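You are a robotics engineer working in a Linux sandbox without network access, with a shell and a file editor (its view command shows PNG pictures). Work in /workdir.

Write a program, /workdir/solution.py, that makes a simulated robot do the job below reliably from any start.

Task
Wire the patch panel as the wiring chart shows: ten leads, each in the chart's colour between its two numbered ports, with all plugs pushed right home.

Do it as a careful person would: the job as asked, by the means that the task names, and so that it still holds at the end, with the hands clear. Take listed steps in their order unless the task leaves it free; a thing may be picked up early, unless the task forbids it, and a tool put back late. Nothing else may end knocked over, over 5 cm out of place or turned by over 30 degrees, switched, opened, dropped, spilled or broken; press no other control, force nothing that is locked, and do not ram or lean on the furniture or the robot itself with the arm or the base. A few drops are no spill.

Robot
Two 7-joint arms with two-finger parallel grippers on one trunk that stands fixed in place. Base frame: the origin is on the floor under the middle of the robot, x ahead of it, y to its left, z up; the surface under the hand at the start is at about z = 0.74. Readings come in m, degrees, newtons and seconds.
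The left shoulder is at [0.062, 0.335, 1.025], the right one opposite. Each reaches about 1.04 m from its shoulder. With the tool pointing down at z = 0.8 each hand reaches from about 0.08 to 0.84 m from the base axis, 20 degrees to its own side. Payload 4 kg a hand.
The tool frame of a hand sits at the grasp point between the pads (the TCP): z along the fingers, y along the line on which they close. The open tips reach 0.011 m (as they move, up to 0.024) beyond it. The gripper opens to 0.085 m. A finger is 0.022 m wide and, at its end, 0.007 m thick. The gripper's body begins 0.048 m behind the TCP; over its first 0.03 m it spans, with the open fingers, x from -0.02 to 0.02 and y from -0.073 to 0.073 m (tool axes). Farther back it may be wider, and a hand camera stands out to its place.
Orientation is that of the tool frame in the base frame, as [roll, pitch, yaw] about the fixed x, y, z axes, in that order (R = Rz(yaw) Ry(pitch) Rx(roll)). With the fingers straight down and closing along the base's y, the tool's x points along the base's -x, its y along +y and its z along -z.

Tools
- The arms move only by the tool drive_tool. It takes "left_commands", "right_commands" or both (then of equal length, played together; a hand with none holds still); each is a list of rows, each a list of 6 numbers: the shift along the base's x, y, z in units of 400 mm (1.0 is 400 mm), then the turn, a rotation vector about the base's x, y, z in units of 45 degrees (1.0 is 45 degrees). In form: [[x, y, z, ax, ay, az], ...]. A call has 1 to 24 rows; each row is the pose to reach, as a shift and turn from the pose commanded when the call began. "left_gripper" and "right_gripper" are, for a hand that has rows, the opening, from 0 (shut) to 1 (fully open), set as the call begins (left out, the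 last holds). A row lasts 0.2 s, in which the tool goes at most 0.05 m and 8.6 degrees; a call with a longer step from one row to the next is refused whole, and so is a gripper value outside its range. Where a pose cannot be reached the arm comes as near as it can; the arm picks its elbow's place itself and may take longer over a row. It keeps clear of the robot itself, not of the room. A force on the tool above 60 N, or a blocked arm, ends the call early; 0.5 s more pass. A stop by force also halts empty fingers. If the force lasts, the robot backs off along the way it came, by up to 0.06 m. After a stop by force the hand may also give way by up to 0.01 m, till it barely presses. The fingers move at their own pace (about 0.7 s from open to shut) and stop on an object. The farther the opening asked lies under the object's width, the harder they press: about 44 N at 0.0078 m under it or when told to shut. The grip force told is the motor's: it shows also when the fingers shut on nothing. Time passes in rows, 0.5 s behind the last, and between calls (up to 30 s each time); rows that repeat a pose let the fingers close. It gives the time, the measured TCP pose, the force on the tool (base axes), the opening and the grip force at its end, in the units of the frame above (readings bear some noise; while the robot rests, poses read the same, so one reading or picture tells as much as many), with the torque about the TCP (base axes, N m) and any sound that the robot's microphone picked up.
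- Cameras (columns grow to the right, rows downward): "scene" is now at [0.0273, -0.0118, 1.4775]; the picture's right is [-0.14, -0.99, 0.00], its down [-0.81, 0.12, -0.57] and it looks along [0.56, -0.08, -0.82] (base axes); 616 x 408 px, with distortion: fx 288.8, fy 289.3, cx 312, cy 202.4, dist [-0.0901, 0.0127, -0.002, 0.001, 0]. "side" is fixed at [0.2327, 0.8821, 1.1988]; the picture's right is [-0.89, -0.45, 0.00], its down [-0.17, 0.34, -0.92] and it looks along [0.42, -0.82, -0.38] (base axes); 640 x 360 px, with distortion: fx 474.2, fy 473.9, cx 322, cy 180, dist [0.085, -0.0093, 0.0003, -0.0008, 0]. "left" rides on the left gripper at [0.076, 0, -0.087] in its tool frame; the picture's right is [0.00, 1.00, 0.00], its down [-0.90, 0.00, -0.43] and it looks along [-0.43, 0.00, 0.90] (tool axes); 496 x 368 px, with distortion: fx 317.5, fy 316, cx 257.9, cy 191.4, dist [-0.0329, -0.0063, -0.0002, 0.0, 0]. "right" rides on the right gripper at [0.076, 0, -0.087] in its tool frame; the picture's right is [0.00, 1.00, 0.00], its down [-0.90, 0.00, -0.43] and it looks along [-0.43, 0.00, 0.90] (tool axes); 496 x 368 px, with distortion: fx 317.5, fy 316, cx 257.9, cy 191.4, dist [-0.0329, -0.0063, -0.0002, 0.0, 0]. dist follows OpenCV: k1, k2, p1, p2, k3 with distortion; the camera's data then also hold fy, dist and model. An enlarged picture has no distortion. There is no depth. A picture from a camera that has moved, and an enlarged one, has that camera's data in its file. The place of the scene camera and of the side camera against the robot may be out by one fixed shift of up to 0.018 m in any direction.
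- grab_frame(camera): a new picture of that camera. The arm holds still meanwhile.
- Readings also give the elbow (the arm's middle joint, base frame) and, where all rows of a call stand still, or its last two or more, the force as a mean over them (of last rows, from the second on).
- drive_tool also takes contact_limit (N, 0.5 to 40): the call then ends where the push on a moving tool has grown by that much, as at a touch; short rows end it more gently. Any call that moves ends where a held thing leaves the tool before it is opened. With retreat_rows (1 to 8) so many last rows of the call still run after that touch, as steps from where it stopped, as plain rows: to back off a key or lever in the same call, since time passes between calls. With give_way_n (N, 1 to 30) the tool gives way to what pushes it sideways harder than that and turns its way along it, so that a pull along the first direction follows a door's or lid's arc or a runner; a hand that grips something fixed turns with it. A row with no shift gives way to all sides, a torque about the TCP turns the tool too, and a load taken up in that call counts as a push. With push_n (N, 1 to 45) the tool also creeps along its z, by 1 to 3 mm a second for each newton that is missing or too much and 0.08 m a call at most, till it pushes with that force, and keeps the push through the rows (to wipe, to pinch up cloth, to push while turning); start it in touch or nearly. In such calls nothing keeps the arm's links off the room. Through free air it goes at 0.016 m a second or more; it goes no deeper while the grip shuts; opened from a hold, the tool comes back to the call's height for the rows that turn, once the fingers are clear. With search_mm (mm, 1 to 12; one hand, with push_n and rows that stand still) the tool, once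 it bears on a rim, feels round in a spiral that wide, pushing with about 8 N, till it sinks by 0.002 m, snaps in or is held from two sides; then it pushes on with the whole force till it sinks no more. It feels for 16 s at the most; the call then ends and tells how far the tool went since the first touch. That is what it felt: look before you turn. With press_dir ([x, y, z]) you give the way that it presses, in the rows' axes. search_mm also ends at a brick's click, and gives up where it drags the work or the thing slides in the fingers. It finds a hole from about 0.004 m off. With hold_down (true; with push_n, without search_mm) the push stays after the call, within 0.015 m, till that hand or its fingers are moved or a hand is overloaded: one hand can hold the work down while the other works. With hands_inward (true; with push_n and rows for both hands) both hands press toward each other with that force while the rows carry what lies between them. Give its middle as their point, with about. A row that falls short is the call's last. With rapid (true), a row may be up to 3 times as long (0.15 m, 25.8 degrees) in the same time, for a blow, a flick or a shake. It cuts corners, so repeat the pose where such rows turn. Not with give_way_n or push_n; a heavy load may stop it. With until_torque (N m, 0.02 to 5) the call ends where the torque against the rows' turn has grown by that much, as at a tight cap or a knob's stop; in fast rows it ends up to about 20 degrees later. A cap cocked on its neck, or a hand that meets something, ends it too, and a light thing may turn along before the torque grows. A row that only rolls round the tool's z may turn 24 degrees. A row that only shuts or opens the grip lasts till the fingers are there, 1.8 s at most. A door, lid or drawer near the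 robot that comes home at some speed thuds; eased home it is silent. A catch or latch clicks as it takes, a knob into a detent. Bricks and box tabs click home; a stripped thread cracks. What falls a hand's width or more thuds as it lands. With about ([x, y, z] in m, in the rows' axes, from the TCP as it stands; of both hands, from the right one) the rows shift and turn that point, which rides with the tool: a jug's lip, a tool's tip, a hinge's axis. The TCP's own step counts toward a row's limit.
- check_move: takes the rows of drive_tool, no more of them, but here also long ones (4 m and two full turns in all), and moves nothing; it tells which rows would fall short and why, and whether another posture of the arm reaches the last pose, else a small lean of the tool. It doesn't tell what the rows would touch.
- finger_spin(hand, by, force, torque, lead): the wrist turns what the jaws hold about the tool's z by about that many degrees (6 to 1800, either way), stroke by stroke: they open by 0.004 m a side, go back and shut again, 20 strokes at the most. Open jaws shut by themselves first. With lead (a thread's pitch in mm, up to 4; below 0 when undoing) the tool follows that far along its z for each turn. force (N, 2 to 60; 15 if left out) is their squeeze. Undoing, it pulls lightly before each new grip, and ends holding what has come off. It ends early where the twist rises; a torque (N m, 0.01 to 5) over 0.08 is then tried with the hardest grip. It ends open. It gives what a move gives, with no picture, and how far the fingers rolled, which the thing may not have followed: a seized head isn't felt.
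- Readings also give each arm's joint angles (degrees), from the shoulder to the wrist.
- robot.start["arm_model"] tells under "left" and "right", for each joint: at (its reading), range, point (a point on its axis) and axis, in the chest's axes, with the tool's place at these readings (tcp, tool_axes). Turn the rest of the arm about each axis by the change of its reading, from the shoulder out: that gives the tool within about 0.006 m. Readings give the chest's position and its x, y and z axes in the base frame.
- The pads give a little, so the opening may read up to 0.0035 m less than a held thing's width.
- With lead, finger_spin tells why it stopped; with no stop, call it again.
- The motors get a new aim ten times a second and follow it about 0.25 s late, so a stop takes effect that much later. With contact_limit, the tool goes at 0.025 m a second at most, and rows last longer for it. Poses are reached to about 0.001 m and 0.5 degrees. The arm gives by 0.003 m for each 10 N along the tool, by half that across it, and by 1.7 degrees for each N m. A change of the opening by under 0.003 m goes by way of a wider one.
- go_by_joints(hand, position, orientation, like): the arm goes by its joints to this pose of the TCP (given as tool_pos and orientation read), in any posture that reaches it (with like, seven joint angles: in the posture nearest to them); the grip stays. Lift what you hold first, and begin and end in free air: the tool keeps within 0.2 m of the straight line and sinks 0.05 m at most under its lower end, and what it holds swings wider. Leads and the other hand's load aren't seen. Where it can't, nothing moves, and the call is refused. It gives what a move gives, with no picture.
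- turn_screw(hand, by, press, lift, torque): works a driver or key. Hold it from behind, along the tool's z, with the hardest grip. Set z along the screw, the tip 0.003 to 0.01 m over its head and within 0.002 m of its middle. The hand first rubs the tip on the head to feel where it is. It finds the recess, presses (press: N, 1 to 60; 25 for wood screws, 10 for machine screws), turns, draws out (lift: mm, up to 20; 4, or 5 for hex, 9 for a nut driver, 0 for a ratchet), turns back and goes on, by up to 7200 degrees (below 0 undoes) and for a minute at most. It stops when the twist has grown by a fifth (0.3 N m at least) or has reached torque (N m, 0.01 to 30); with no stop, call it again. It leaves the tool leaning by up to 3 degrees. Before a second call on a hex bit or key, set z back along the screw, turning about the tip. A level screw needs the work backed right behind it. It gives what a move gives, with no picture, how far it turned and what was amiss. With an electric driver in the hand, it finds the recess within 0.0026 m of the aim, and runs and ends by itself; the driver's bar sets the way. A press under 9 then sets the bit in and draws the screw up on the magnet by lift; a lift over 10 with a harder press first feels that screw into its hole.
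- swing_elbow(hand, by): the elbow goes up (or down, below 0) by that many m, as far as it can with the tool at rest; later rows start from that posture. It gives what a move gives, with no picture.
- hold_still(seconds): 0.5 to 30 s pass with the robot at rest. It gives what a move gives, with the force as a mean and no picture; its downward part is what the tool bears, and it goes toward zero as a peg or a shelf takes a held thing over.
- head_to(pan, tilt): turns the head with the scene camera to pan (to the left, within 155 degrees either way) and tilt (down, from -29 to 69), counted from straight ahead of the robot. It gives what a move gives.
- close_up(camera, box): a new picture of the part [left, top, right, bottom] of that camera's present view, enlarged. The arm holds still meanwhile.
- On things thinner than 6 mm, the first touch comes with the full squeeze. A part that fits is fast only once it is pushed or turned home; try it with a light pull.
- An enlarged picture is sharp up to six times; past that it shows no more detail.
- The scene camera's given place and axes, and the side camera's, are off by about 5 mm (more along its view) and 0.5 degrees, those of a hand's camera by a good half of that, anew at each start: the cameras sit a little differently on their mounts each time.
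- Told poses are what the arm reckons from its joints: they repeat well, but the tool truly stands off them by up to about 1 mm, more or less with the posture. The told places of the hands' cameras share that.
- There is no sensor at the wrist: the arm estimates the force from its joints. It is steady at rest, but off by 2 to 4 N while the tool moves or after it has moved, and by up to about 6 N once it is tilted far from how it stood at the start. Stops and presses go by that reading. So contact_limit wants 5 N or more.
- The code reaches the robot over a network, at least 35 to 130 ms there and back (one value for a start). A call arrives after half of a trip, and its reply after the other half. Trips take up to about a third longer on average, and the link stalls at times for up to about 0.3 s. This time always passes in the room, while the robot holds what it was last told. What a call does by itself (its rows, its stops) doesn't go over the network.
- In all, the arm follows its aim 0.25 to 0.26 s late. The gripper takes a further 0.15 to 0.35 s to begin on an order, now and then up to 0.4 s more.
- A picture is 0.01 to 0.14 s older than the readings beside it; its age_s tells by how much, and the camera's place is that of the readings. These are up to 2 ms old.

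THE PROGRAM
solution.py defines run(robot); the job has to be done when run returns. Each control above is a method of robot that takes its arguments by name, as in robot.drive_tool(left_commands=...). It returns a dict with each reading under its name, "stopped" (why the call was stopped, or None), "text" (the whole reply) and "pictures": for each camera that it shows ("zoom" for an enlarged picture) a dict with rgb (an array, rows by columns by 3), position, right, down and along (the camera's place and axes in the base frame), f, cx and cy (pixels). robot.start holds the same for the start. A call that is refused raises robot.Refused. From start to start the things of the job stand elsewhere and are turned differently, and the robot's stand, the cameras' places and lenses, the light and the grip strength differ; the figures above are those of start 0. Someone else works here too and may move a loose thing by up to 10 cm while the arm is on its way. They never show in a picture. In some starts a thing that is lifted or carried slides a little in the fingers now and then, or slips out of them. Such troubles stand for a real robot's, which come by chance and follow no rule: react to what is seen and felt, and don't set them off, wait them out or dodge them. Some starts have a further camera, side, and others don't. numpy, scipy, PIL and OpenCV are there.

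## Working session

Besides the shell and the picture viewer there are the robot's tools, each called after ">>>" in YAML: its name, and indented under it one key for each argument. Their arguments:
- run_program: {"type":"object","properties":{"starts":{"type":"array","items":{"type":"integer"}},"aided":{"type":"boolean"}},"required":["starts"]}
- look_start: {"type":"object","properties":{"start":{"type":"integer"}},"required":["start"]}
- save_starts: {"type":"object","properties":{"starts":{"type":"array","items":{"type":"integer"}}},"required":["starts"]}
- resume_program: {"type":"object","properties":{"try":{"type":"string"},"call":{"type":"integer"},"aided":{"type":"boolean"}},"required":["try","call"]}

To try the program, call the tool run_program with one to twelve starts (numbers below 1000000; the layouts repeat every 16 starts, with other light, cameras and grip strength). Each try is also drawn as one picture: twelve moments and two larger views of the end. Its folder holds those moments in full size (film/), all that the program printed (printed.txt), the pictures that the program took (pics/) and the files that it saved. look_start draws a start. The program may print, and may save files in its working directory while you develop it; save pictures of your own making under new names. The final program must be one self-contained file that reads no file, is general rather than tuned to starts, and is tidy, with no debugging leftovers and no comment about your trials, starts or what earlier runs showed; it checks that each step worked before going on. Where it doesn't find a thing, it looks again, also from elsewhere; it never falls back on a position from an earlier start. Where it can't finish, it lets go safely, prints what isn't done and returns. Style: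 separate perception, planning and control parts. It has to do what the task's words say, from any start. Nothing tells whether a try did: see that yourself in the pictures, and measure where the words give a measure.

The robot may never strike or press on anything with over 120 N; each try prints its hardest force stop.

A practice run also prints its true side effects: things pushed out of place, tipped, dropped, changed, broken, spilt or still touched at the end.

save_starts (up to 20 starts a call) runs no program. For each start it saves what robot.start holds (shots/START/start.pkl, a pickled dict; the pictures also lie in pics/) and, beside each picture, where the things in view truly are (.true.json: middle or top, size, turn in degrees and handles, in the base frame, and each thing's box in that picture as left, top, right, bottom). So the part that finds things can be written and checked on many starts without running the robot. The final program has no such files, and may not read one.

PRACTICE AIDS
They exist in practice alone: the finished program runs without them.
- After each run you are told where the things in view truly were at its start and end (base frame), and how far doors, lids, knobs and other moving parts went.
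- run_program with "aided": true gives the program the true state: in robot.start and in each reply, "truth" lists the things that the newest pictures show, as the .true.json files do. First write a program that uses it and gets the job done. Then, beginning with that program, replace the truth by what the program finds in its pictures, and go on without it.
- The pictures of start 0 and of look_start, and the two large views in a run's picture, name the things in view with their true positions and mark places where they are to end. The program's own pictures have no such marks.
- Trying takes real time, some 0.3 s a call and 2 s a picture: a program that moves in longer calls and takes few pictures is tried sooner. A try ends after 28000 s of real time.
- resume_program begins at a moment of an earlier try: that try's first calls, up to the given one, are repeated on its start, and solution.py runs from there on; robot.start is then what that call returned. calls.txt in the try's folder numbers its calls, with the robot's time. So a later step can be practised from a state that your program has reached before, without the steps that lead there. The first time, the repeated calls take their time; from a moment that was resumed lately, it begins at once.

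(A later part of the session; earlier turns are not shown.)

>>> run_program:
  starts: [17,18,22,42,30,28,19,20]
  aided: true

```text
start 17: the program ran to its end; ended at 1220 s after 676 calls; force stops 0; side effects: none; picture: runs/013_start17/film.png
truly, at the start (base frame, m): red patch lead middle [0.553, -0.12, 0.743]; red plug middle [0.699, -0.122, 0.746], turned -94.0 degrees; red plug middle [0.408, -0.101, 0.746], turned -94.0 degrees; blue patch lead middle [0.622, 0.474, 0.743]; blue plug middle [0.767, 0.456, 0.746], turned -94.0 degrees; blue plug middle [0.476, 0.475, 0.746], turned -94.0 degrees; yellow patch lead middle [0.595, -0.334, 0.743]; yellow plug middle [0.74, -0.32, 0.746], turned -88.0 degrees; yellow plug middle [0.449, -0.332, 0.746], turned -88.0 degrees; black patch lead middle [0.557, 0.364, 0.743]; black plug middle [0.704, 0.36, 0.746], turned -88.0 degrees; black plug middle [0.412, 0.351, 0.746], turned -88.0 degrees; green patch lead middle [0.588, -0.223, 0.743]; green plug middle [0.734, -0.216, 0.746], turned -90.0 degrees; green plug middle [0.442, -0.215, 0.746], turned -90.0 degrees; red patch lead middle [0.659, 0.575, 0.743]
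truly, at the end (base frame, m): red patch lead middle [0.58, 0.128, 0.862]; red plug middle [0.533, 0.114, 0.797], turned -166.0 degrees; red plug middle [0.623, 0.082, 0.797], turned -20.0 degrees; blue patch lead middle [0.593, 0.223, 0.851]; blue plug middle [0.533, 0.242, 0.797], turned 57.0 degrees; blue plug middle [0.623, 0.274, 0.797], turned -158.0 degrees; yellow patch lead middle [0.588, 0.185, 0.842]; yellow plug middle [0.623, 0.242, 0.797], turned 62.0 degrees; yellow plug middle [0.533, 0.21, 0.797], turned -176.0 degrees; black patch lead middle [0.587, 0.139, 0.846]; black plug middle [0.533, 0.178, 0.797], turned 57.0 degrees; black plug middle [0.623, 0.178, 0.797], turned -160.0 degrees; green patch lead middle [0.576, 0.024, 0.855]; green plug middle [0.533, -0.014, 0.797], turned 124.0 degrees; green plug middle [0.623, -0.014, 0.797], turned -22.0 degrees; red patch lead middle [0.591, 0.253, 0.851]
All ten leads are wired and pushed home.
end 1220.3 calls 676 filled 20

start 18: the program ran to its end; ended at 1337 s after 677 calls; force stops 0; side effects: none; picture: runs/013_start18/film.png
truly, at the start (base frame, m): red patch lead middle [0.535, -0.177, 0.743]; red plug middle [0.68, -0.162, 0.746], turned -92.0 degrees; red plug middle [0.39, -0.169, 0.746], turned -97.0 degrees; blue patch lead middle [0.541, 0.423, 0.743]; blue plug middle [0.687, 0.409, 0.746], turned -93.0 degrees; blue plug middle [0.395, 0.422, 0.746], turned -93.0 degrees; yellow patch lead middle [0.556, -0.341, 0.743]; yellow plug middle [0.702, -0.336, 0.746], turned -91.0 degrees; yellow plug middle [0.41, -0.33, 0.746], turned -91.0 degrees; black patch lead middle [0.605, 0.373, 0.743]; black plug middle [0.751, 0.374, 0.746], turned -89.0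 degrees; black plug middle [0.461, 0.358, 0.746], turned -93.0 degrees; green patch lead middle [0.501, -0.266, 0.743]; green plug middle [0.647, -0.254, 0.746], turned -88.0 degrees; green plug middle [0.355, -0.262, 0.746], turned -88.0 degrees; red patch lead middle [0.554, 0.52, 0.743]
truly, at the end (base frame, m): red patch lead middle [0.537, 0.086, 0.843]; red plug middle [0.483, 0.064, 0.797], turned 123.0 degrees; red plug middle [0.573, 0.032, 0.797], turned -22.0 degrees; blue patch lead middle [0.532, 0.17, 0.851]; blue plug middle [0.483, 0.192, 0.797], turned 60.0 degrees; blue plug middle [0.573, 0.224, 0.797], turned -160.0 degrees; yellow patch lead middle [0.523, 0.154, 0.87]; yellow plug middle [0.483, 0.16, 0.797], turned 42.0 degrees; yellow plug middle [0.573, 0.192, 0.797], turned 123.0 degrees; black patch lead middle [0.534, 0.088, 0.835]; black plug middle [0.483, 0.128, 0.797], turned 59.0 degrees; black plug middle [0.573, 0.128, 0.797], turned -166.0 degrees; green patch lead middle [0.528, -0.028, 0.857]; green plug middle [0.483, -0.064, 0.797], turned -167.0 degrees; green plug middle [0.573, -0.064, 0.797], turned -22.0 degrees; red patch lead middle [0.542, 0.203, 0.852]
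All ten leads are wired and pushed home.
end 1337.1 calls 677 filled 20

start 22: the program ran to its end; ended at 1139 s after 641 calls; force stops 0; side effects: none; picture: runs/013_start22/film.png
truly, at the start (base frame, m): red patch lead middle [0.579, -0.26, 0.743]; red plug middle [0.724, -0.273, 0.746], turned -98.0 degrees; red plug middle [0.436, -0.23, 0.746], turned -98.0 degrees; blue patch lead middle [0.557, 0.316, 0.743]; blue plug middle [0.703, 0.309, 0.746], turned -90.0 degrees; blue plug middle [0.411, 0.307, 0.746], turned -90.0 degrees; yellow patch lead middle [0.62, -0.474, 0.743]; yellow plug middle [0.764, -0.451, 0.746], turned -84.0 degrees; yellow plug middle [0.474, -0.481, 0.746], turned -84.0 degrees; black patch lead middle [0.572, 0.214, 0.743]; black plug middle [0.718, 0.22, 0.746], turned -85.0 degrees; black plug middle [0.428, 0.192, 0.746], turned -85.0 degrees; green patch lead middle [0.576, -0.36, 0.743]; green plug middle [0.722, -0.355, 0.746], turned -92.0 degrees; green plug middle [0.431, -0.347, 0.746], turned -92.0 degrees; red patch lead middle [0.574, 0.43, 0.743]
truly, at the end (base frame, m): red patch lead middle [0.584, -0.019, 0.859]; red plug middle [0.533, -0.036, 0.797], turned -177.0 degrees; red plug middle [0.623, -0.068, 0.797], turned -22.0 degrees; blue patch lead middle [0.593, 0.072, 0.85]; blue plug middle [0.533, 0.092, 0.797], turned 62.0 degrees; blue plug middle [0.623, 0.124, 0.797], turned -162.0 degrees; yellow patch lead middle [0.581, -0.154, 0.846]; yellow plug middle [0.533, -0.196, 0.797], turned 124.0 degrees; yellow plug middle [0.623, -0.196, 0.797], turned -21.0 degrees; black patch lead middle [0.578, -0.011, 0.848]; black plug middle [0.533, 0.028, 0.797], turned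 63.0 degrees; black plug middle [0.623, 0.028, 0.797], turned -161.0 degrees; green patch lead middle [0.583, -0.126, 0.853]; green plug middle [0.533, -0.164, 0.797], turned 123.0 degrees; green plug middle [0.623, -0.164, 0.797], turned -17.0 degrees; red patch lead middle [0.592, 0.103, 0.851]
All ten leads are wired and pushed home.
end 1138.5 calls 641 filled 20

start 42: the program ran to its end; ended at 1143 s after 636 calls; force stops 0; side effects: none; picture: runs/013_start42/film.png
truly, at the start (base frame, m): red patch lead middle [0.605, -0.109, 0.743]; red plug middle [0.751, -0.098, 0.746], turned -89.0 degrees; red plug middle [0.459, -0.102, 0.746], turned -89.0 degrees; blue patch lead middle [0.594, 0.473, 0.743]; blue plug middle [0.74, 0.46, 0.746], turned -92.0 degrees; blue plug middle [0.448, 0.47, 0.746], turned -92.0 degrees; yellow patch lead middle [0.606, -0.331, 0.743]; yellow plug middle [0.752, -0.341, 0.746], turned -97.0 degrees; yellow plug middle [0.462, -0.306, 0.746], turned -97.0 degrees; black patch lead middle [0.64, 0.379, 0.743]; black plug middle [0.786, 0.377, 0.746], turned -87.0 degrees; black plug middle [0.495, 0.364, 0.746], turned -87.0 degrees; green patch lead middle [0.638, -0.142, 0.743]; green plug middle [0.784, -0.134, 0.746], turned -90.0 degrees; green plug middle [0.492, -0.134, 0.746], turned -90.0 degrees; red patch lead middle [0.684, 0.596, 0.743]
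truly, at the end (base frame, m): red patch lead middle [0.634, 0.131, 0.859]; red plug middle [0.583, 0.114, 0.797], turned -178.0 degrees; red plug middle [0.673, 0.082, 0.797], turned -22.0 degrees; blue patch lead middle [0.643, 0.074, 0.842]; blue plug middle [0.673, 0.018, 0.797], turned 124.0 degrees; blue plug middle [0.583, 0.05, 0.797], turned -27.0 degrees; yellow patch lead middle [0.641, 0.186, 0.842]; yellow plug middle [0.673, 0.242, 0.797], turned 68.0 degrees; yellow plug middle [0.583, 0.21, 0.797], turned -163.0 degrees; black patch lead middle [0.634, 0.14, 0.85]; black plug middle [0.583, 0.178, 0.797], turned 70.0 degrees; black plug middle [0.673, 0.178, 0.797], turned -162.0 degrees; green patch lead middle [0.632, 0.024, 0.853]; green plug middle [0.583, -0.014, 0.797], turned 125.0 degrees; green plug middle [0.673, -0.014, 0.797], turned -17.0 degrees; red patch lead middle [0.643, 0.253, 0.85]
All ten leads are wired and pushed home.
end 1143.1 calls 636 filled 20

start 30: the program ran to its end; ended at 1248 s after 667 calls; force stops 0; side effects: none; picture: runs/013_start30/film.png
truly, at the start (base frame, m): red patch lead middle [0.537, -0.079, 0.743]; red plug middle [0.683, -0.072, 0.746], turned -91.0 degrees; red plug middle [0.391, -0.069, 0.746], turned -91.0 degrees; blue patch lead middle [0.641, 0.504, 0.743]; blue plug middle [0.786, 0.482, 0.746], turned -95.0 degrees; blue plug middle [0.495, 0.51, 0.746], turned -95.0 degrees; yellow patch lead middle [0.557, -0.282, 0.743]; yellow plug middle [0.699, -0.25, 0.746], turned -81.0 degrees; yellow plug middle [0.411, -0.298, 0.746], turned -81.0 degrees; black patch lead middle [0.605, 0.405, 0.744]; black plug middle [0.751, 0.407, 0.746], turned -86.0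 degrees; black plug middle [0.46, 0.385, 0.746], turned -85.0 degrees; green patch lead middle [0.577, -0.17, 0.743]; green plug middle [0.724, -0.167, 0.746], turned -92.0 degrees; green plug middle [0.432, -0.157, 0.746], turned -92.0 degrees; red patch lead middle [0.623, 0.65, 0.743]
truly, at the end (base frame, m): red patch lead middle [0.584, 0.182, 0.857]; red plug middle [0.533, 0.164, 0.797], turned 176.0 degrees; red plug middle [0.623, 0.132, 0.797], turned -20.0 degrees; blue patch lead middle [0.585, 0.118, 0.824]; blue plug middle [0.623, 0.068, 0.797], turned 126.0 degrees; blue plug middle [0.533, 0.1, 0.797], turned -105.0 degrees; yellow patch lead middle [0.586, 0.044, 0.847]; yellow plug middle [0.533, 0.004, 0.797], turned 130.0 degrees; yellow plug middle [0.623, 0.004, 0.797], turned -19.0 degrees; black patch lead middle [0.587, 0.189, 0.845]; black plug middle [0.533, 0.228, 0.797], turned 67.0 degrees; black plug middle [0.623, 0.228, 0.797], turned -162.0 degrees; green patch lead middle [0.582, 0.075, 0.851]; green plug middle [0.533, 0.036, 0.797], turned 124.0 degrees; green plug middle [0.623, 0.036, 0.797], turned -17.0 degrees; red patch lead middle [0.591, 0.304, 0.851]
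All ten leads are wired and pushed home.
end 1248.2 calls 667 filled 20

start 28: the program ran to its end; ended at 1374 s after 771 calls; force stops 1, the hardest at 60 N; side effects: none; picture: runs/013_start28/film.png
truly, at the start (base frame, m): red patch lead middle [0.513, -0.075, 0.743]; red plug middle [0.659, -0.065, 0.746], turned -89.0 degrees; red plug middle [0.367, -0.068, 0.746], turned -89.0 degrees; blue patch lead middle [0.497, 0.526, 0.743]; blue plug middle [0.644, 0.525, 0.746], turned -87.0 degrees; blue plug middle [0.352, 0.51, 0.746], turned -87.0 degrees; yellow patch lead middle [0.563, -0.256, 0.743]; yellow plug middle [0.709, -0.259, 0.746], turned -94.0 degrees; yellow plug middle [0.418, -0.236, 0.746], turned -95.0 degrees; black patch lead middle [0.509, 0.404, 0.743]; black plug middle [0.654, 0.423, 0.746], turned -79.0 degrees; black plug middle [0.367, 0.368, 0.746], turned -79.0 degrees; green patch lead middle [0.538, -0.165, 0.743]; green plug middle [0.684, -0.167, 0.746], turned -94.0 degrees; green plug middle [0.393, -0.146, 0.746], turned -94.0 degrees; red patch lead middle [0.609, 0.639, 0.743]
truly, at the end (base frame, m): red patch lead middle [0.508, 0.173, 0.834]; red plug middle [0.419, 0.148, 0.756], turned 136.0 degrees; red plug middle [0.573, 0.132, 0.797], turned -18.0 degrees; blue patch lead middle [0.539, 0.125, 0.842]; blue plug middle [0.573, 0.068, 0.797], turned 110.0 degrees; blue plug middle [0.483, 0.1, 0.797], turned -27.0 degrees; yellow patch lead middle [0.543, 0.236, 0.842]; yellow plug middle [0.573, 0.292, 0.797], turned 49.0 degrees; yellow plug middle [0.483, 0.26, 0.797], turned -141.0 degrees; black patch lead middle [0.534, 0.188, 0.835]; black plug middle [0.483,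 0.228, 0.797], turned 60.0 degrees; black plug middle [0.573, 0.228, 0.797], turned -158.0 degrees; green patch lead middle [0.531, 0.075, 0.852]; green plug middle [0.483, 0.036, 0.797], turned 120.0 degrees; green plug middle [0.573, 0.036, 0.797], turned -3.0 degrees; red patch lead middle [0.542, 0.303, 0.851]
red lead, TESTER 8 to FIXTURE 7: something lies under the fingers
red lead, TESTER 8 to FIXTURE 7: something lies under the fingers
red lead, TESTER 8 to FIXTURE 7: the right arm fell short of its aim
red lead, TESTER 8 to FIXTURE 7: the right arm fell short of its aim
red lead, TESTER 8 to FIXTURE 7: the right arm was stopped (stopped in row 1 (right hand): the force on the tool passed its limit at 60 N (the readings are from after the stop))
red lead, TESTER 8 to FIXTURE 7: the right arm fell short of its aim
red lead, TESTER 8 to FIXTURE 7: the lead's free plug was not found
red lead, TESTER 8 to FIXTURE 7: the lead's free plug was not found
Not done: red lead, TESTER 8 to FIXTURE 7.
end 1373.7 calls 771 filled 19

start 19: the program ran to its end; ended at 1256 s after 662 calls; force stops 0; side effects: none; picture: runs/013_start19/film.png
truly, at the start (base frame, m): red patch lead middle [0.518, -0.152, 0.743]; red plug middle [0.662, -0.176, 0.746], turned -102.0 degrees; red plug middle [0.381, -0.104, 0.746], turned -109.0 degrees; blue patch lead middle [0.563, 0.426, 0.743]; blue plug middle [0.708, 0.409, 0.746], turned -93.0 degrees; blue plug middle [0.417, 0.426, 0.746], turned -93.0 degrees; yellow patch lead middle [0.554, -0.352, 0.743]; yellow plug middle [0.7, -0.355, 0.746], turned -94.0 degrees; yellow plug middle [0.409, -0.333, 0.746], turned -94.0 degrees; black patch lead middle [0.584, 0.348, 0.743]; black plug middle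 [0.438, 0.34, 0.746], turned -87.0 degrees; green patch lead middle [0.605, -0.278, 0.743]; green plug middle [0.751, -0.264, 0.746], turned -88.0 degrees; green plug middle [0.459, -0.276, 0.746], turned -88.0 degrees; red patch lead middle [0.581, 0.549, 0.743]; red plug middle [0.719, 0.502, 0.746], turned -105.0 degrees
truly, at the end (base frame, m): red patch lead middle [0.531, 0.08, 0.858]; red plug middle [0.483, 0.064, 0.797], turned -179.0 degrees; red plug middle [0.573, 0.032, 0.797], turned -20.0 degrees; blue patch lead middle [0.548, 0.021, 0.843]; blue plug middle [0.573, -0.032, 0.797], turned 125.0 degrees; blue plug middle [0.483, 0.0, 0.797], turned -69.0 degrees; yellow patch lead middle [0.523, 0.152, 0.869]; yellow plug middle [0.483, 0.16, 0.797], turned 33.0 degrees; yellow plug middle [0.573, 0.192, 0.797], turned 120.0 degrees; black patch lead middle [0.532, 0.089, 0.85]; black plug middle [0.483, 0.128, 0.797], turned 52.0 degrees; black plug middle [0.573, 0.128, 0.797], turned -164.0 degrees; green patch lead middle [0.533, -0.026, 0.853]; green plug middle [0.483, -0.064, 0.797], turned 127.0 degrees; green plug middle [0.573, -0.064, 0.797], turned -22.0 degrees; red patch lead middle [0.539, 0.203, 0.853]
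yellow lead, TESTER 3 to FIXTURE 4: the left hand cannot get at the plug
All ten leads are wired and pushed home.
end 1255.7 calls 662 filled 20

start 20: the program ran to its end; ended at 1264 s after 686 calls; force stops 0; side effects: none; picture: runs/013_start20/film.png
truly, at the start (base frame, m): red patch lead middle [0.632, -0.128, 0.743]; red plug middle [0.778, -0.127, 0.746], turned -93.0 degrees; red plug middle [0.487, -0.112, 0.746], turned -93.0 degrees; blue patch lead middle [0.628, 0.526, 0.745]; blue plug middle [0.775, 0.529, 0.746], turned 84.0 degrees; blue plug middle [0.482, 0.515, 0.746], turned 102.0 degrees; yellow patch lead middle [0.622, -0.338, 0.743]; yellow plug middle [0.765, -0.369, 0.746], turned -106.0 degrees; yellow plug middle [0.484, -0.291, 0.746], turned -106.0 degrees; black patch lead middle [0.568, 0.389, 0.743]; black plug middle [0.714, 0.384, 0.746], turned -89.0 degrees; black plug middle [0.423, 0.377, 0.746], turned -89.0 degrees; green patch lead middle [0.578, -0.208, 0.743]; green plug middle [0.724, -0.204, 0.746], turned -92.0 degrees; green plug middle [0.432, -0.195, 0.746], turned -92.0 degrees; red patch lead middle [0.585, 0.569, 0.743]
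truly, at the end (base frame, m): red patch lead middle [0.582, 0.122, 0.87]; red plug middle [0.533, 0.114, 0.797], turned 161.0 degrees; red plug middle [0.623, 0.082, 0.797], turned -16.0 degrees; blue patch lead middle [0.586, 0.228, 0.859]; blue plug middle [0.533, 0.242, 0.797], turned -159.0 degrees; blue plug middle [0.623, 0.274, 0.797], turned 37.0 degrees; yellow patch lead middle [0.59, 0.187, 0.839]; yellow plug middle [0.623, 0.242, 0.797], turned 15.0 degrees; yellow plug middle [0.533, 0.21, 0.797], turned -76.0 degrees; black patch lead middle [0.584, 0.138, 0.841]; black plug middle [0.533, 0.178, 0.797], turned 63.0 degrees; black plug middle [0.623, 0.178, 0.797], turned -157.0 degrees; green patch lead middle [0.582, 0.023, 0.855]; green plug middle [0.533, -0.014, 0.797], turned 122.0 degrees; green plug middle [0.623, -0.014, 0.797], turned -18.0 degrees; red patch lead middle [0.59, 0.254, 0.853]
blue lead, TESTER 10 to FIXTURE 9: the right hand cannot get at the plug
All ten leads are wired and pushed home.
end 1264.2 calls 686 filled 20
```

```bash
cd /workdir && sed -n '/WIRE right red/,/WIRE right black/p' runs/013_start28/log.txt | sed -n '/seating_gap/,$p' | cut -c1-210 | sed -e 's/  */ /g' | head -90
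```

```text
[109 212s] seating_gap red 0.0 truth-est [-0.0429 -0.4039 -0.1518] cpu 0.1
[110 214s] . drive r [0.555, 0.031, 0.9064] F [-1.7, 1.1, 1.5] w 0.0208 q [-20, 59, -51, 104, -68, 21, 139] 
[111 224s] . go_by r [0.3495, 0.0765, 0.9095] F [-1.4, 0.3, -0.7] w 0.0208 q [32, 33, -37, 97, 31, 51, -47] 
[112 225s] . drive r [0.3494, 0.0759, 0.8609] F [1.0, 1.4, -1.4] w 0.0281 q [34, 37, -34, 101, 35, 44, -51] {'right_gripper': 0.32941176470588235} 
[113 225s] plugs red []
[114 227s] . drive r [0.3485, 0.1331, 0.981] F [0.4, -0.2, -1.1] w 0.0281 q [48, 34, -27, 76, 26, 71, -79] {'right_gripper': 0.32941176470588235} 
[115 227s] plugs red []
[116 233s] . go_by r [0.4728, 0.0904, 0.91] F [-0.8, 0.5, -1.4] w 0.0281 q [21, 45, -42, 77, 30, 59, 5] 
[117 234s] . drive r [0.4722, 0.0908, 0.8808] F [0.0, 0.6, -2.3] w 0.0281 q [22, 47, -41, 80, 31, 55, 4] {'right_gripper': 0.32941176470588235} 
[118 234s] plugs red [([0.578, 0.133], 170, 1.13), ([0.475, 0.19], -170, 0.72)]
[119 235s] . drive r [0.4731, 0.0897, 0.9099] F [-1.1, 0.3, -0.7] w 0.0281 q [21, 45, -42, 78, 29, 59, 5] 
[120 238s] . go_by r [0.4488, 0.1547, 0.9103] F [0.4, 0.0, -1.1] w 0.0281 q [39, 53, -31, 55, 25, 78, -55] 
[121 239s] . drive r [0.4487, 0.1547, 0.8889] F [-0.1, 1.2, -0.7] w 0.0281 q [39, 54, -31, 57, 25, 75, -55] 
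[122 239s] plugs red [([0.505, 0.18], 0, 0.74), ([0.474, 0.18], -180, 0.7)]
[123 241s] . drive r [0.4381, 0.2136, 0.8894] F [-0.5, -0.3, -2.1] w 0.0281 q [46, 60, -29, 42, 25, 82, -55] 
[124 241s] plugs red [([0.479, 0.137], -180, 0.71)]
[124 241s] measure_lying_plug red [0.4784 0.1703 0.8506] az -157 pitch 46 low 89.2 score 0.03 cpu 4.4
[125 246s] . drive r [0.4388, 0.2137, 0.91] F [0.3, 1.4, -2.6] w 0.0281 q [47, 59, -29, 40, 25, 85, -55] 
[126 249s] . go_by r [0.3879, -0.0171, 0.9808] F [0.5, 0.4, -0.7] w 0.0281 q [8, 31, -62, 96, 40, 69, -81] 
[127 250s] . drive r [0.3881, -0.0168, 0.9809] F [0.6, 1.1, -0.8] w 0.0281 q [8, 32, -62, 96, 40, 69, -81] {'right_gripper': 0.32941176470588235} 
[128 250s] plugs red [([0.431, 0.123], -110, 0.92)]
[129 256s] . go_by r [0.4477, 0.083, 0.9097] F [-0.2, 1.3, -1.5] w 0.0281 q [29, 46, -37, 71, 27, 71, 5] 
[130 257s] . drive r [0.4478, 0.0826, 0.8439] F [-0.5, 0.3, -1.2] w 0.0281 q [29, 50, -34, 76, 30, 62, 3] 
[131 257s] plugs red [([0.431, 0.117], -110, 0.83)]
[132 259s] . drive r [0.3917, 0.1036, 0.8441] F [0.5, -0.1, -1.6] w 0.0281 q [34, 48, -34, 81, 29, 60, -4] 
[133 259s] plugs red []
[133 259s] measure_lying_plug red [0.4339 0.1186 0.7621] az -125 pitch 51 low -0.9 score 0.86 truth-est [-0.1686 -0.5408 -0.5775] cpu 2.3
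[133 259s] obstructed False
[134 263s] . drive r [0.4294, 0.1106, 0.8047] F [-2.5, -3.4, 8.6] w 0.0292 q [37, 42, -18, 103, 37, 18, -28] {'right_gripper': 0.32941176470588235} 
[135 264s] . drive r [0.4254, 0.111, 0.7901] F [-4.3, -2.0, 2.0] w 0.0292 q [36, 44, -19, 102, 37, 17, -27] 
[136 265s] . drive r [0.424, 0.1116, 0.7871] F [-4.5, 0.7, -0.5] w 0.0284 q [36, 44, -19, 102, 37, 17, -27] {'contact_limit': 9.0} {'stopped': "stopped in row 2 (right hand): LIMIT"}
[136 265s] PRINT red lead, TESTER 8 to FIXTURE 7: something lies under the fingers
[137 265s] . drive r [0.4241, 0.1115, 0.7871] F [-5.8, 0.6, -0.8] w 0.0284 q [36, 45, -19, 102, 37, 17, -26] {'right_gripper': 0.32941176470588235} 
[138 267s] . drive r [0.4204, 0.0989, 0.8464] F [-0.3, 1.5, 0.5] w 0.0281 q [31, 38, -26, 103, 33, 24, -22] 
[139 267s] . drive r [0.4157, 0.0998, 0.8445] F [-0.2, -0.5, 0.7] w 0.0281 q [32, 38, -25, 103, 33, 24, -23] 
[140 269s] . drive r [0.3492, 0.0763, 0.8612] F [-0.2, -0.1, 0.6] w 0.0281 q [43, 34, -20, 101, 24, 40, -42] {'right_gripper': 0.32941176470588235} 
[141 269s] plugs red []
[142 270s] . drive r [0.3494, 0.0761, 0.9097] F [0.2, 1.4, -1.1] w 0.0281 q [42, 30, -22, 98, 21, 47, -39] 
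[143 273s] . go_by r [0.3491, 0.1329, 0.9805] F [0.3, 0.0, -1.5] w 0.0281 q [48, 34, -27, 76, 26, 71, -78] 
[144 274s] . drive r [0.3492, 0.1327, 0.9805] F [0.5, -0.2, -1.5] w 0.0281 q [48, 34, -27, 76, 26, 71, -78] {'right_gripper': 0.32941176470588235} 
[145 274s] plugs red []
[146 280s] . go_by r [0.4725, 0.0901, 0.9098] F [0.3, -0.3, -1.2] w 0.0281 q [21, 45, -42, 78, 30, 59, 4] 
[147 280s] . drive r [0.4718, 0.0908, 0.8802] F [0.1, -1.0, -0.5] w 0.0281 q [21, 47, -41, 80, 31, 55, 3] {'right_gripper': 0.32941176470588235} 
[148 280s] plugs red [([0.578, 0.133], 170, 1.13)]
[149 282s] . drive r [0.473, 0.09, 0.9107] F [-0.3, 0.3, -2.0] w 0.0281 q [21, 45, -42, 78, 30, 59, 5] 
[150 287s] . go_by r [0.3889, -0.0174, 0.9811] F [-0.9, 1.1, 0.9] w 0.0281 q [8, 31, -62, 96, 40, 69, -81] 
[151 288s] . drive r [0.3889, -0.0173, 0.9809] F [-1.0, 0.7, 1.0] w 0.0281 q [8, 31, -62, 96, 40, 69, -81] {'right_gripper': 0.32941176470588235} 
[152 288s] plugs red [([0.43, 0.124], -110, 0.96)]
[153 293s] . go_by r [0.4469, 0.0844, 0.9101] F [0.2, -0.9, 0.6] w 0.0281 q [29, 46, -37, 71, 27, 71, 5] 
[154 295s] . drive r [0.4471, 0.0841, 0.844] F [0.1, -0.1, -1.4] w 0.0281 q [30, 50, -34, 76, 29, 63, 3] 
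[155 295s] plugs red [([0.43, 0.118], -110, 0.86)]
[156 296s] . drive r [0.3901, 0.1045, 0.8442] F [1.1, 0.3, -1.1] w 0.0281 q [34, 48, -34, 81, 29, 60, -4] 
[157 296s] plugs red []
[157 296s] measure_lying_plug red [0.4334 0.1201 0.7624] az -124 pitch 50 low -0.3 score 0.86 truth-est [ 0.269 -0.0193 -0.8293] cpu 2.3
[157 296s] obstructed False
[158 300s] . drive r [0.4298, 0.1122, 0.8045] F [-1.3, -1.9, 9.3] w 0.0292 q [35, 43, -21, 101, 36, 20, -24] {'right_gripper': 0.32941176470588235} 
[159 301s] . drive r [0.425, 0.1127, 0.7913] F [-0.6, 0.7, -0.4] w 0.0292 q [35, 45, -21, 101, 36, 20, -24] 
[160 302s] . drive r [0.4233, 0.113, 0.7884] F [-3.6, 1.5, -1.4] w 0.0284 q [35, 45, -21, 101, 36, 19, -24] {'contact_limit': 9.0} {'stopped': "stopped in row 2 (right hand): LIMIT"}
[160 302s] PRINT red lead, TESTER 8 to FIXTURE 7: something lies under the fingers
[161 303s] . drive r [0.4234, 0.1129, 0.7886] F [-3.9, 2.5, -1.5] w 0.0284 q [35, 45, -22, 101, 36, 20, -23] {'right_gripper': 0.32941176470588235} 
[162 304s] . drive r [0.4194, 0.1013, 0.8483] F [0.0, 0.1, -1.6] w 0.0281 q [30, 39, -27, 101, 32, 27, -20] 
[163 305s] . drive r [0.4161, 0.1011, 0.8459] F [0.0, 0.7, -0.1] w 0.0281 q [31, 39, -27, 102, 32, 26, -20] 
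[164 306s] . drive r [0.3507, 0.0767, 0.8605] F [0.1, -0.2, -1.4] w 0.0281 q [43, 34, -20, 102, 24, 39, -42] {'right_gripper': 0.32941176470588235} 
[165 306s] plugs red [([0.431, 0.119], -110, 0.69)]
[166 308s] . drive r [0.3497, 0.0758, 0.9101] F [-0.3, -0.2, -2.0] w 0.0281 q [41, 29, -23, 98, 21, 47, -38] 
[167 311s] . go_by r [0.4486, 0.0789, 0.9099] F [-0.8, 0.8, -0.3] w 0.0281 q [28, 46, -38, 71, 28, 71, 4] 
[168 312s] . drive r [0.4479, 0.0788, 0.8434] F [0.5, 0.1, -2.0] w 0.0281 q [28, 51, -35, 76, 30, 63, 2] 
[169 312s] plugs red [([0.429, 0.119], -110, 0.95)]
[170 314s] . drive r [0.3916, 0.0991, 0.8443] F [0.1, 0.8, -1.8] w 0.0281 q [33, 48, -36, 82, 31, 60, -5] 
[171 314s] plugs red []
[171 314s] measure_lying_plug red [0.433 0.1212 0.7604] az -122 pitch 47 low -1.2 score 0.86 truth-est [-0.2184 -0.0793 1.0989] cpu 1.7
[171 314s] obstructed False
[172 317s] . drive r [0.439, 0.1179, 0.8054] F [2.9, -8.8, 17.4] w 0.0313 q [35, 55, -30, 73, 30, 60, -13] {'right_gripper': 0.32941176470588235} 
[173 318s] . drive r [0.4248, 0.1251, 0.7829] F [-3.2, -0.8, 0.8] w 0.0305 q [35, 57, -31, 73, 29, 58, -12] 
[173 318s] PRINT red lead, TESTER 8 to FIXTURE 7: the right arm fell short of its aim
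[174 319s] . drive r [0.4248, 0.1251, 0.7829] F [-3.2, -1.1, 1.1] w 0.0305 q [35, 57, -31, 73, 29, 58, -12] {'right_gripper': 0.32941176470588235} 
[175 320s] . drive r [0.428, 0.1243, 0.8423] F [0.5, 0.5, -2.1] w 0.0281 q [35, 52, -33, 70, 27, 65, -10] 
[176 321s] . drive r [0.4275, 0.124, 0.9098] F [1.0, -0.2, -2.1] w 0.0281 q [34, 49, -35, 65, 25, 74, -8] 
[177 324s] . go_by r [0.3499, 0.0765, 0.9098] F [0.6, 0.3, -0.8] w 0.0281 q [32, 33, -37, 97, 31, 51, -47] 
[178 325s] . drive r [0.3497, 0.0766, 0.8609] F [2.0, -0.6, -1.4] w 0.0281 q [35, 36, -33, 101, 35, 43, -51] {'right_gripper': 0.32941176470588235} 
[179 325s] plugs red []
[180 327s] . drive r [0.3487, 0.1327, 0.9813] F [0.9, 1.4, -1.8] w 0.0281 q [48, 34, -26, 76, 25, 71, -78] {'right_gripper': 0.32941176470588235} 
[181 327s] plugs red []
[182 333s] . go_by r [0.4732, 0.0904, 0.9101] F [-0.9, 1.0, -0.9] w 0.0281 q [21, 45, -42, 77, 30, 59, 4] 
[183 334s] . drive r [0.4721, 0.0903, 0.8802] F [0.1, 1.7, -0.5] w 0.0281 q [22, 47, -41, 80, 31, 55, 3] {'right_gripper': 0.32941176470588235} 
[184 334s] plugs red [([0.577, 0.133], 170, 1.09)]
[185 335s] . drive r [0.4733, 0.0896, 0.9101] F [0.2, -1.1, -1.8] w 0.0281 q [21, 45, -42, 78, 30, 59, 5] 
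[186 340s] . go_by r [0.3887, -0.0167, 0.9811] F [-0.1, 0.3, 0.0] w 0.0281 q [8, 31, -62, 96, 40, 69, -80] 
[187 341s] . drive r [0.3887, -0.0167, 0.9808] F [0.1, 0.3, -0.3] w 0.0281 q [8, 31, -62, 96, 40, 69, -80] {'right_gripper': 0.32941176470588235} 
[188 341s] plugs red [([0.431, 0.128], -100, 0.9)]
```

```bash
cd /workdir && for s in 17 18 22 42 30 28 19 20; do echo "--- $s: gaps: $(grep seating_gap runs/013_start$s/log.txt | awk '{printf "%s%s ", substr($4,1,3), $5}')"; echo "searches $(grep -c search_mm runs/013_start$s/log.txt) thuds $(grep -c thud runs/013_start$s/log.txt) refused $(grep -c REFUSED runs/013_start$s/log.txt) lying $(grep -c measure_lying runs/013_start$s/log.txt) held $(grep -c measure_held runs/013_start$s/log.txt)"; grep measure_held runs/013_start$s/log.txt | awk '{ if (($11>3.2)||($11<-3.2)||($15>4)||($15<-4)||($6<2)) print }' | cut -c1-150; done
```

```text
--- 17: gaps: gre0.4 gre-0.2 gre0.1 red-0.0 red6.6 red0.1 red0.0 bla0.2 bla0.5 bla1.0 bla1.0 bla0.5 blu0.7 blu0.0 blu0.7 blu0.0 gre0.0 gre0.1 gre0.1 yel0.2 yel0.4 yel0.2 bla0.4 bla0.1 bla0.1 bla0.2 bla0.2 yel0.2 yel0.3 yel0.3 blu-0.0 blu0.2 blu-0.0 red-0.1 red0.1 red-0.2 
searches 0 thuds 0 refused 0 lying 23 held 20
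--- 18: gaps: gre0.2 gre0.3 gre0.2 red-0.1 red0.3 red-0.1 bla1.1 bla1.0 bla0.2 bla0.5 bla0.7 blu0.7 blu0.0 blu0.3 gre0.1 gre0.6 gre0.0 yel0.2 yel0.1 yel0.2 bla0.7 bla0.4 bla-0.2 bla0.3 bla0.3 yel0.6 yel0.4 yel0.6 blu0.2 blu0.2 blu-0.0 red0.0 red0.5 red0.0 
searches 3 thuds 0 refused 0 lying 24 held 20
--- 22: gaps: gre0.6 gre0.3 gre0.4 red0.4 red0.3 red0.2 bla0.9 bla0.5 bla0.4 bla0.3 bla0.4 blu0.8 blu0.4 blu0.3 blu0.5 gre0.4 gre-0.1 gre0.3 yel0.3 yel0.3 yel0.2 bla0.6 bla0.5 bla0.7 bla0.4 bla0.2 yel0.2 yel0.6 yel0.2 blu0.2 blu0.4 blu-0.0 red-0.3 red0.3 red-0.4 
searches 0 thuds 0 refused 0 lying 22 held 20
[551 982s] measure_held_plug blue score 1.88 dtip ax 0.6 n -0.6 y 1.2 rot 1.2 truth-est [ 0.9096 -0.0544  1.3161] cpu 0.1
--- 42: gaps: gre0.3 gre0.0 gre0.0 red-0.1 red0.3 red-0.2 bla0.4 bla1.2 bla0.4 bla0.8 bla1.0 blu0.5 blu0.2 blu0.3 gre0.2 gre0.2 gre0.0 yel-0.0 yel-0.3 yel-0.0 bla-0.1 bla0.2 bla0.2 bla0.2 bla0.0 yel0.1 yel0.3 yel0.0 blu0.0 blu0.6 blu-0.0 red0.0 red0.4 red-0.2 
searches 1 thuds 0 refused 0 lying 22 held 20
[546 990s] measure_held_plug blue score 1.94 dtip ax 0.8 n -0.1 y 0.8 rot 2.2  cpu 0.1
--- 30: gaps: gre0.2 gre-0.2 gre0.2 red0.1 red0.4 red-0.2 bla0.9 bla1.0 bla0.9 bla0.9 bla0.7 blu0.4 blu0.2 blu-0.0 gre0.2 gre0.0 gre0.1 yel-0.3 yel0.0 yel-0.2 bla-0.2 bla0.5 bla-0.3 bla0.1 bla0.4 yel0.2 yel0.1 yel0.0 blu-0.1 blu0.1 blu-0.0 red0.0 red0.0 red-0.1 
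searches 2 thuds 0 refused 0 lying 23 held 20
--- 28: gaps: gre0.4 gre0.0 gre0.1 red0.0 bla1.5 bla1.2 bla1.7 bla1.6 bla0.9 blu0.4 blu0.5 blu0.3 gre0.3 gre0.4 gre-0.1 yel0.0 yel0.3 yel0.1 bla0.1 bla0.3 bla0.1 bla0.1 bla0.2 yel0.3 yel0.4 yel0.1 blu0.2 blu0.2 blu-0.0 red-0.2 red-0.1 red0.0 
searches 0 thuds 0 refused 0 lying 28 held 19
--- 19: gaps: gre0.4 gre0.7 gre0.2 gre0.2 red0.4 red0.4 red0.1 bla0.3 bla0.4 bla0.1 bla0.2 bla0.2 blu0.4 blu0.6 blu0.0 gre0.0 gre0.1 gre0.0 yel0.0 yel0.6 yel0.0 bla0.1 bla0.4 bla0.6 bla0.5 bla0.4 yel0.6 yel0.3 yel0.6 blu-0.0 blu0.6 blu-0.0 red0.0 red0.1 red-0.2 
searches 1 thuds 0 refused 0 lying 23 held 20
--- 20: gaps: gre-0.1 gre-0.2 gre-0.1 red-0.1 red0.1 red-0.3 bla1.2 bla1.0 bla1.4 bla1.5 bla0.7 blu0.2 blu0.4 blu0.2 gre-0.1 gre0.1 gre-0.3 yel-0.4 yel-0.1 yel-0.4 bla-0.2 bla0.3 bla0.7 bla0.2 bla-0.0 yel-0.1 yel-0.1 yel-0.3 blu-0.3 blu-0.1 blu-0.5 red-0.3 red-0.2 red-0.3 
searches 1 thuds 0 refused 0 lying 26 held 20
```

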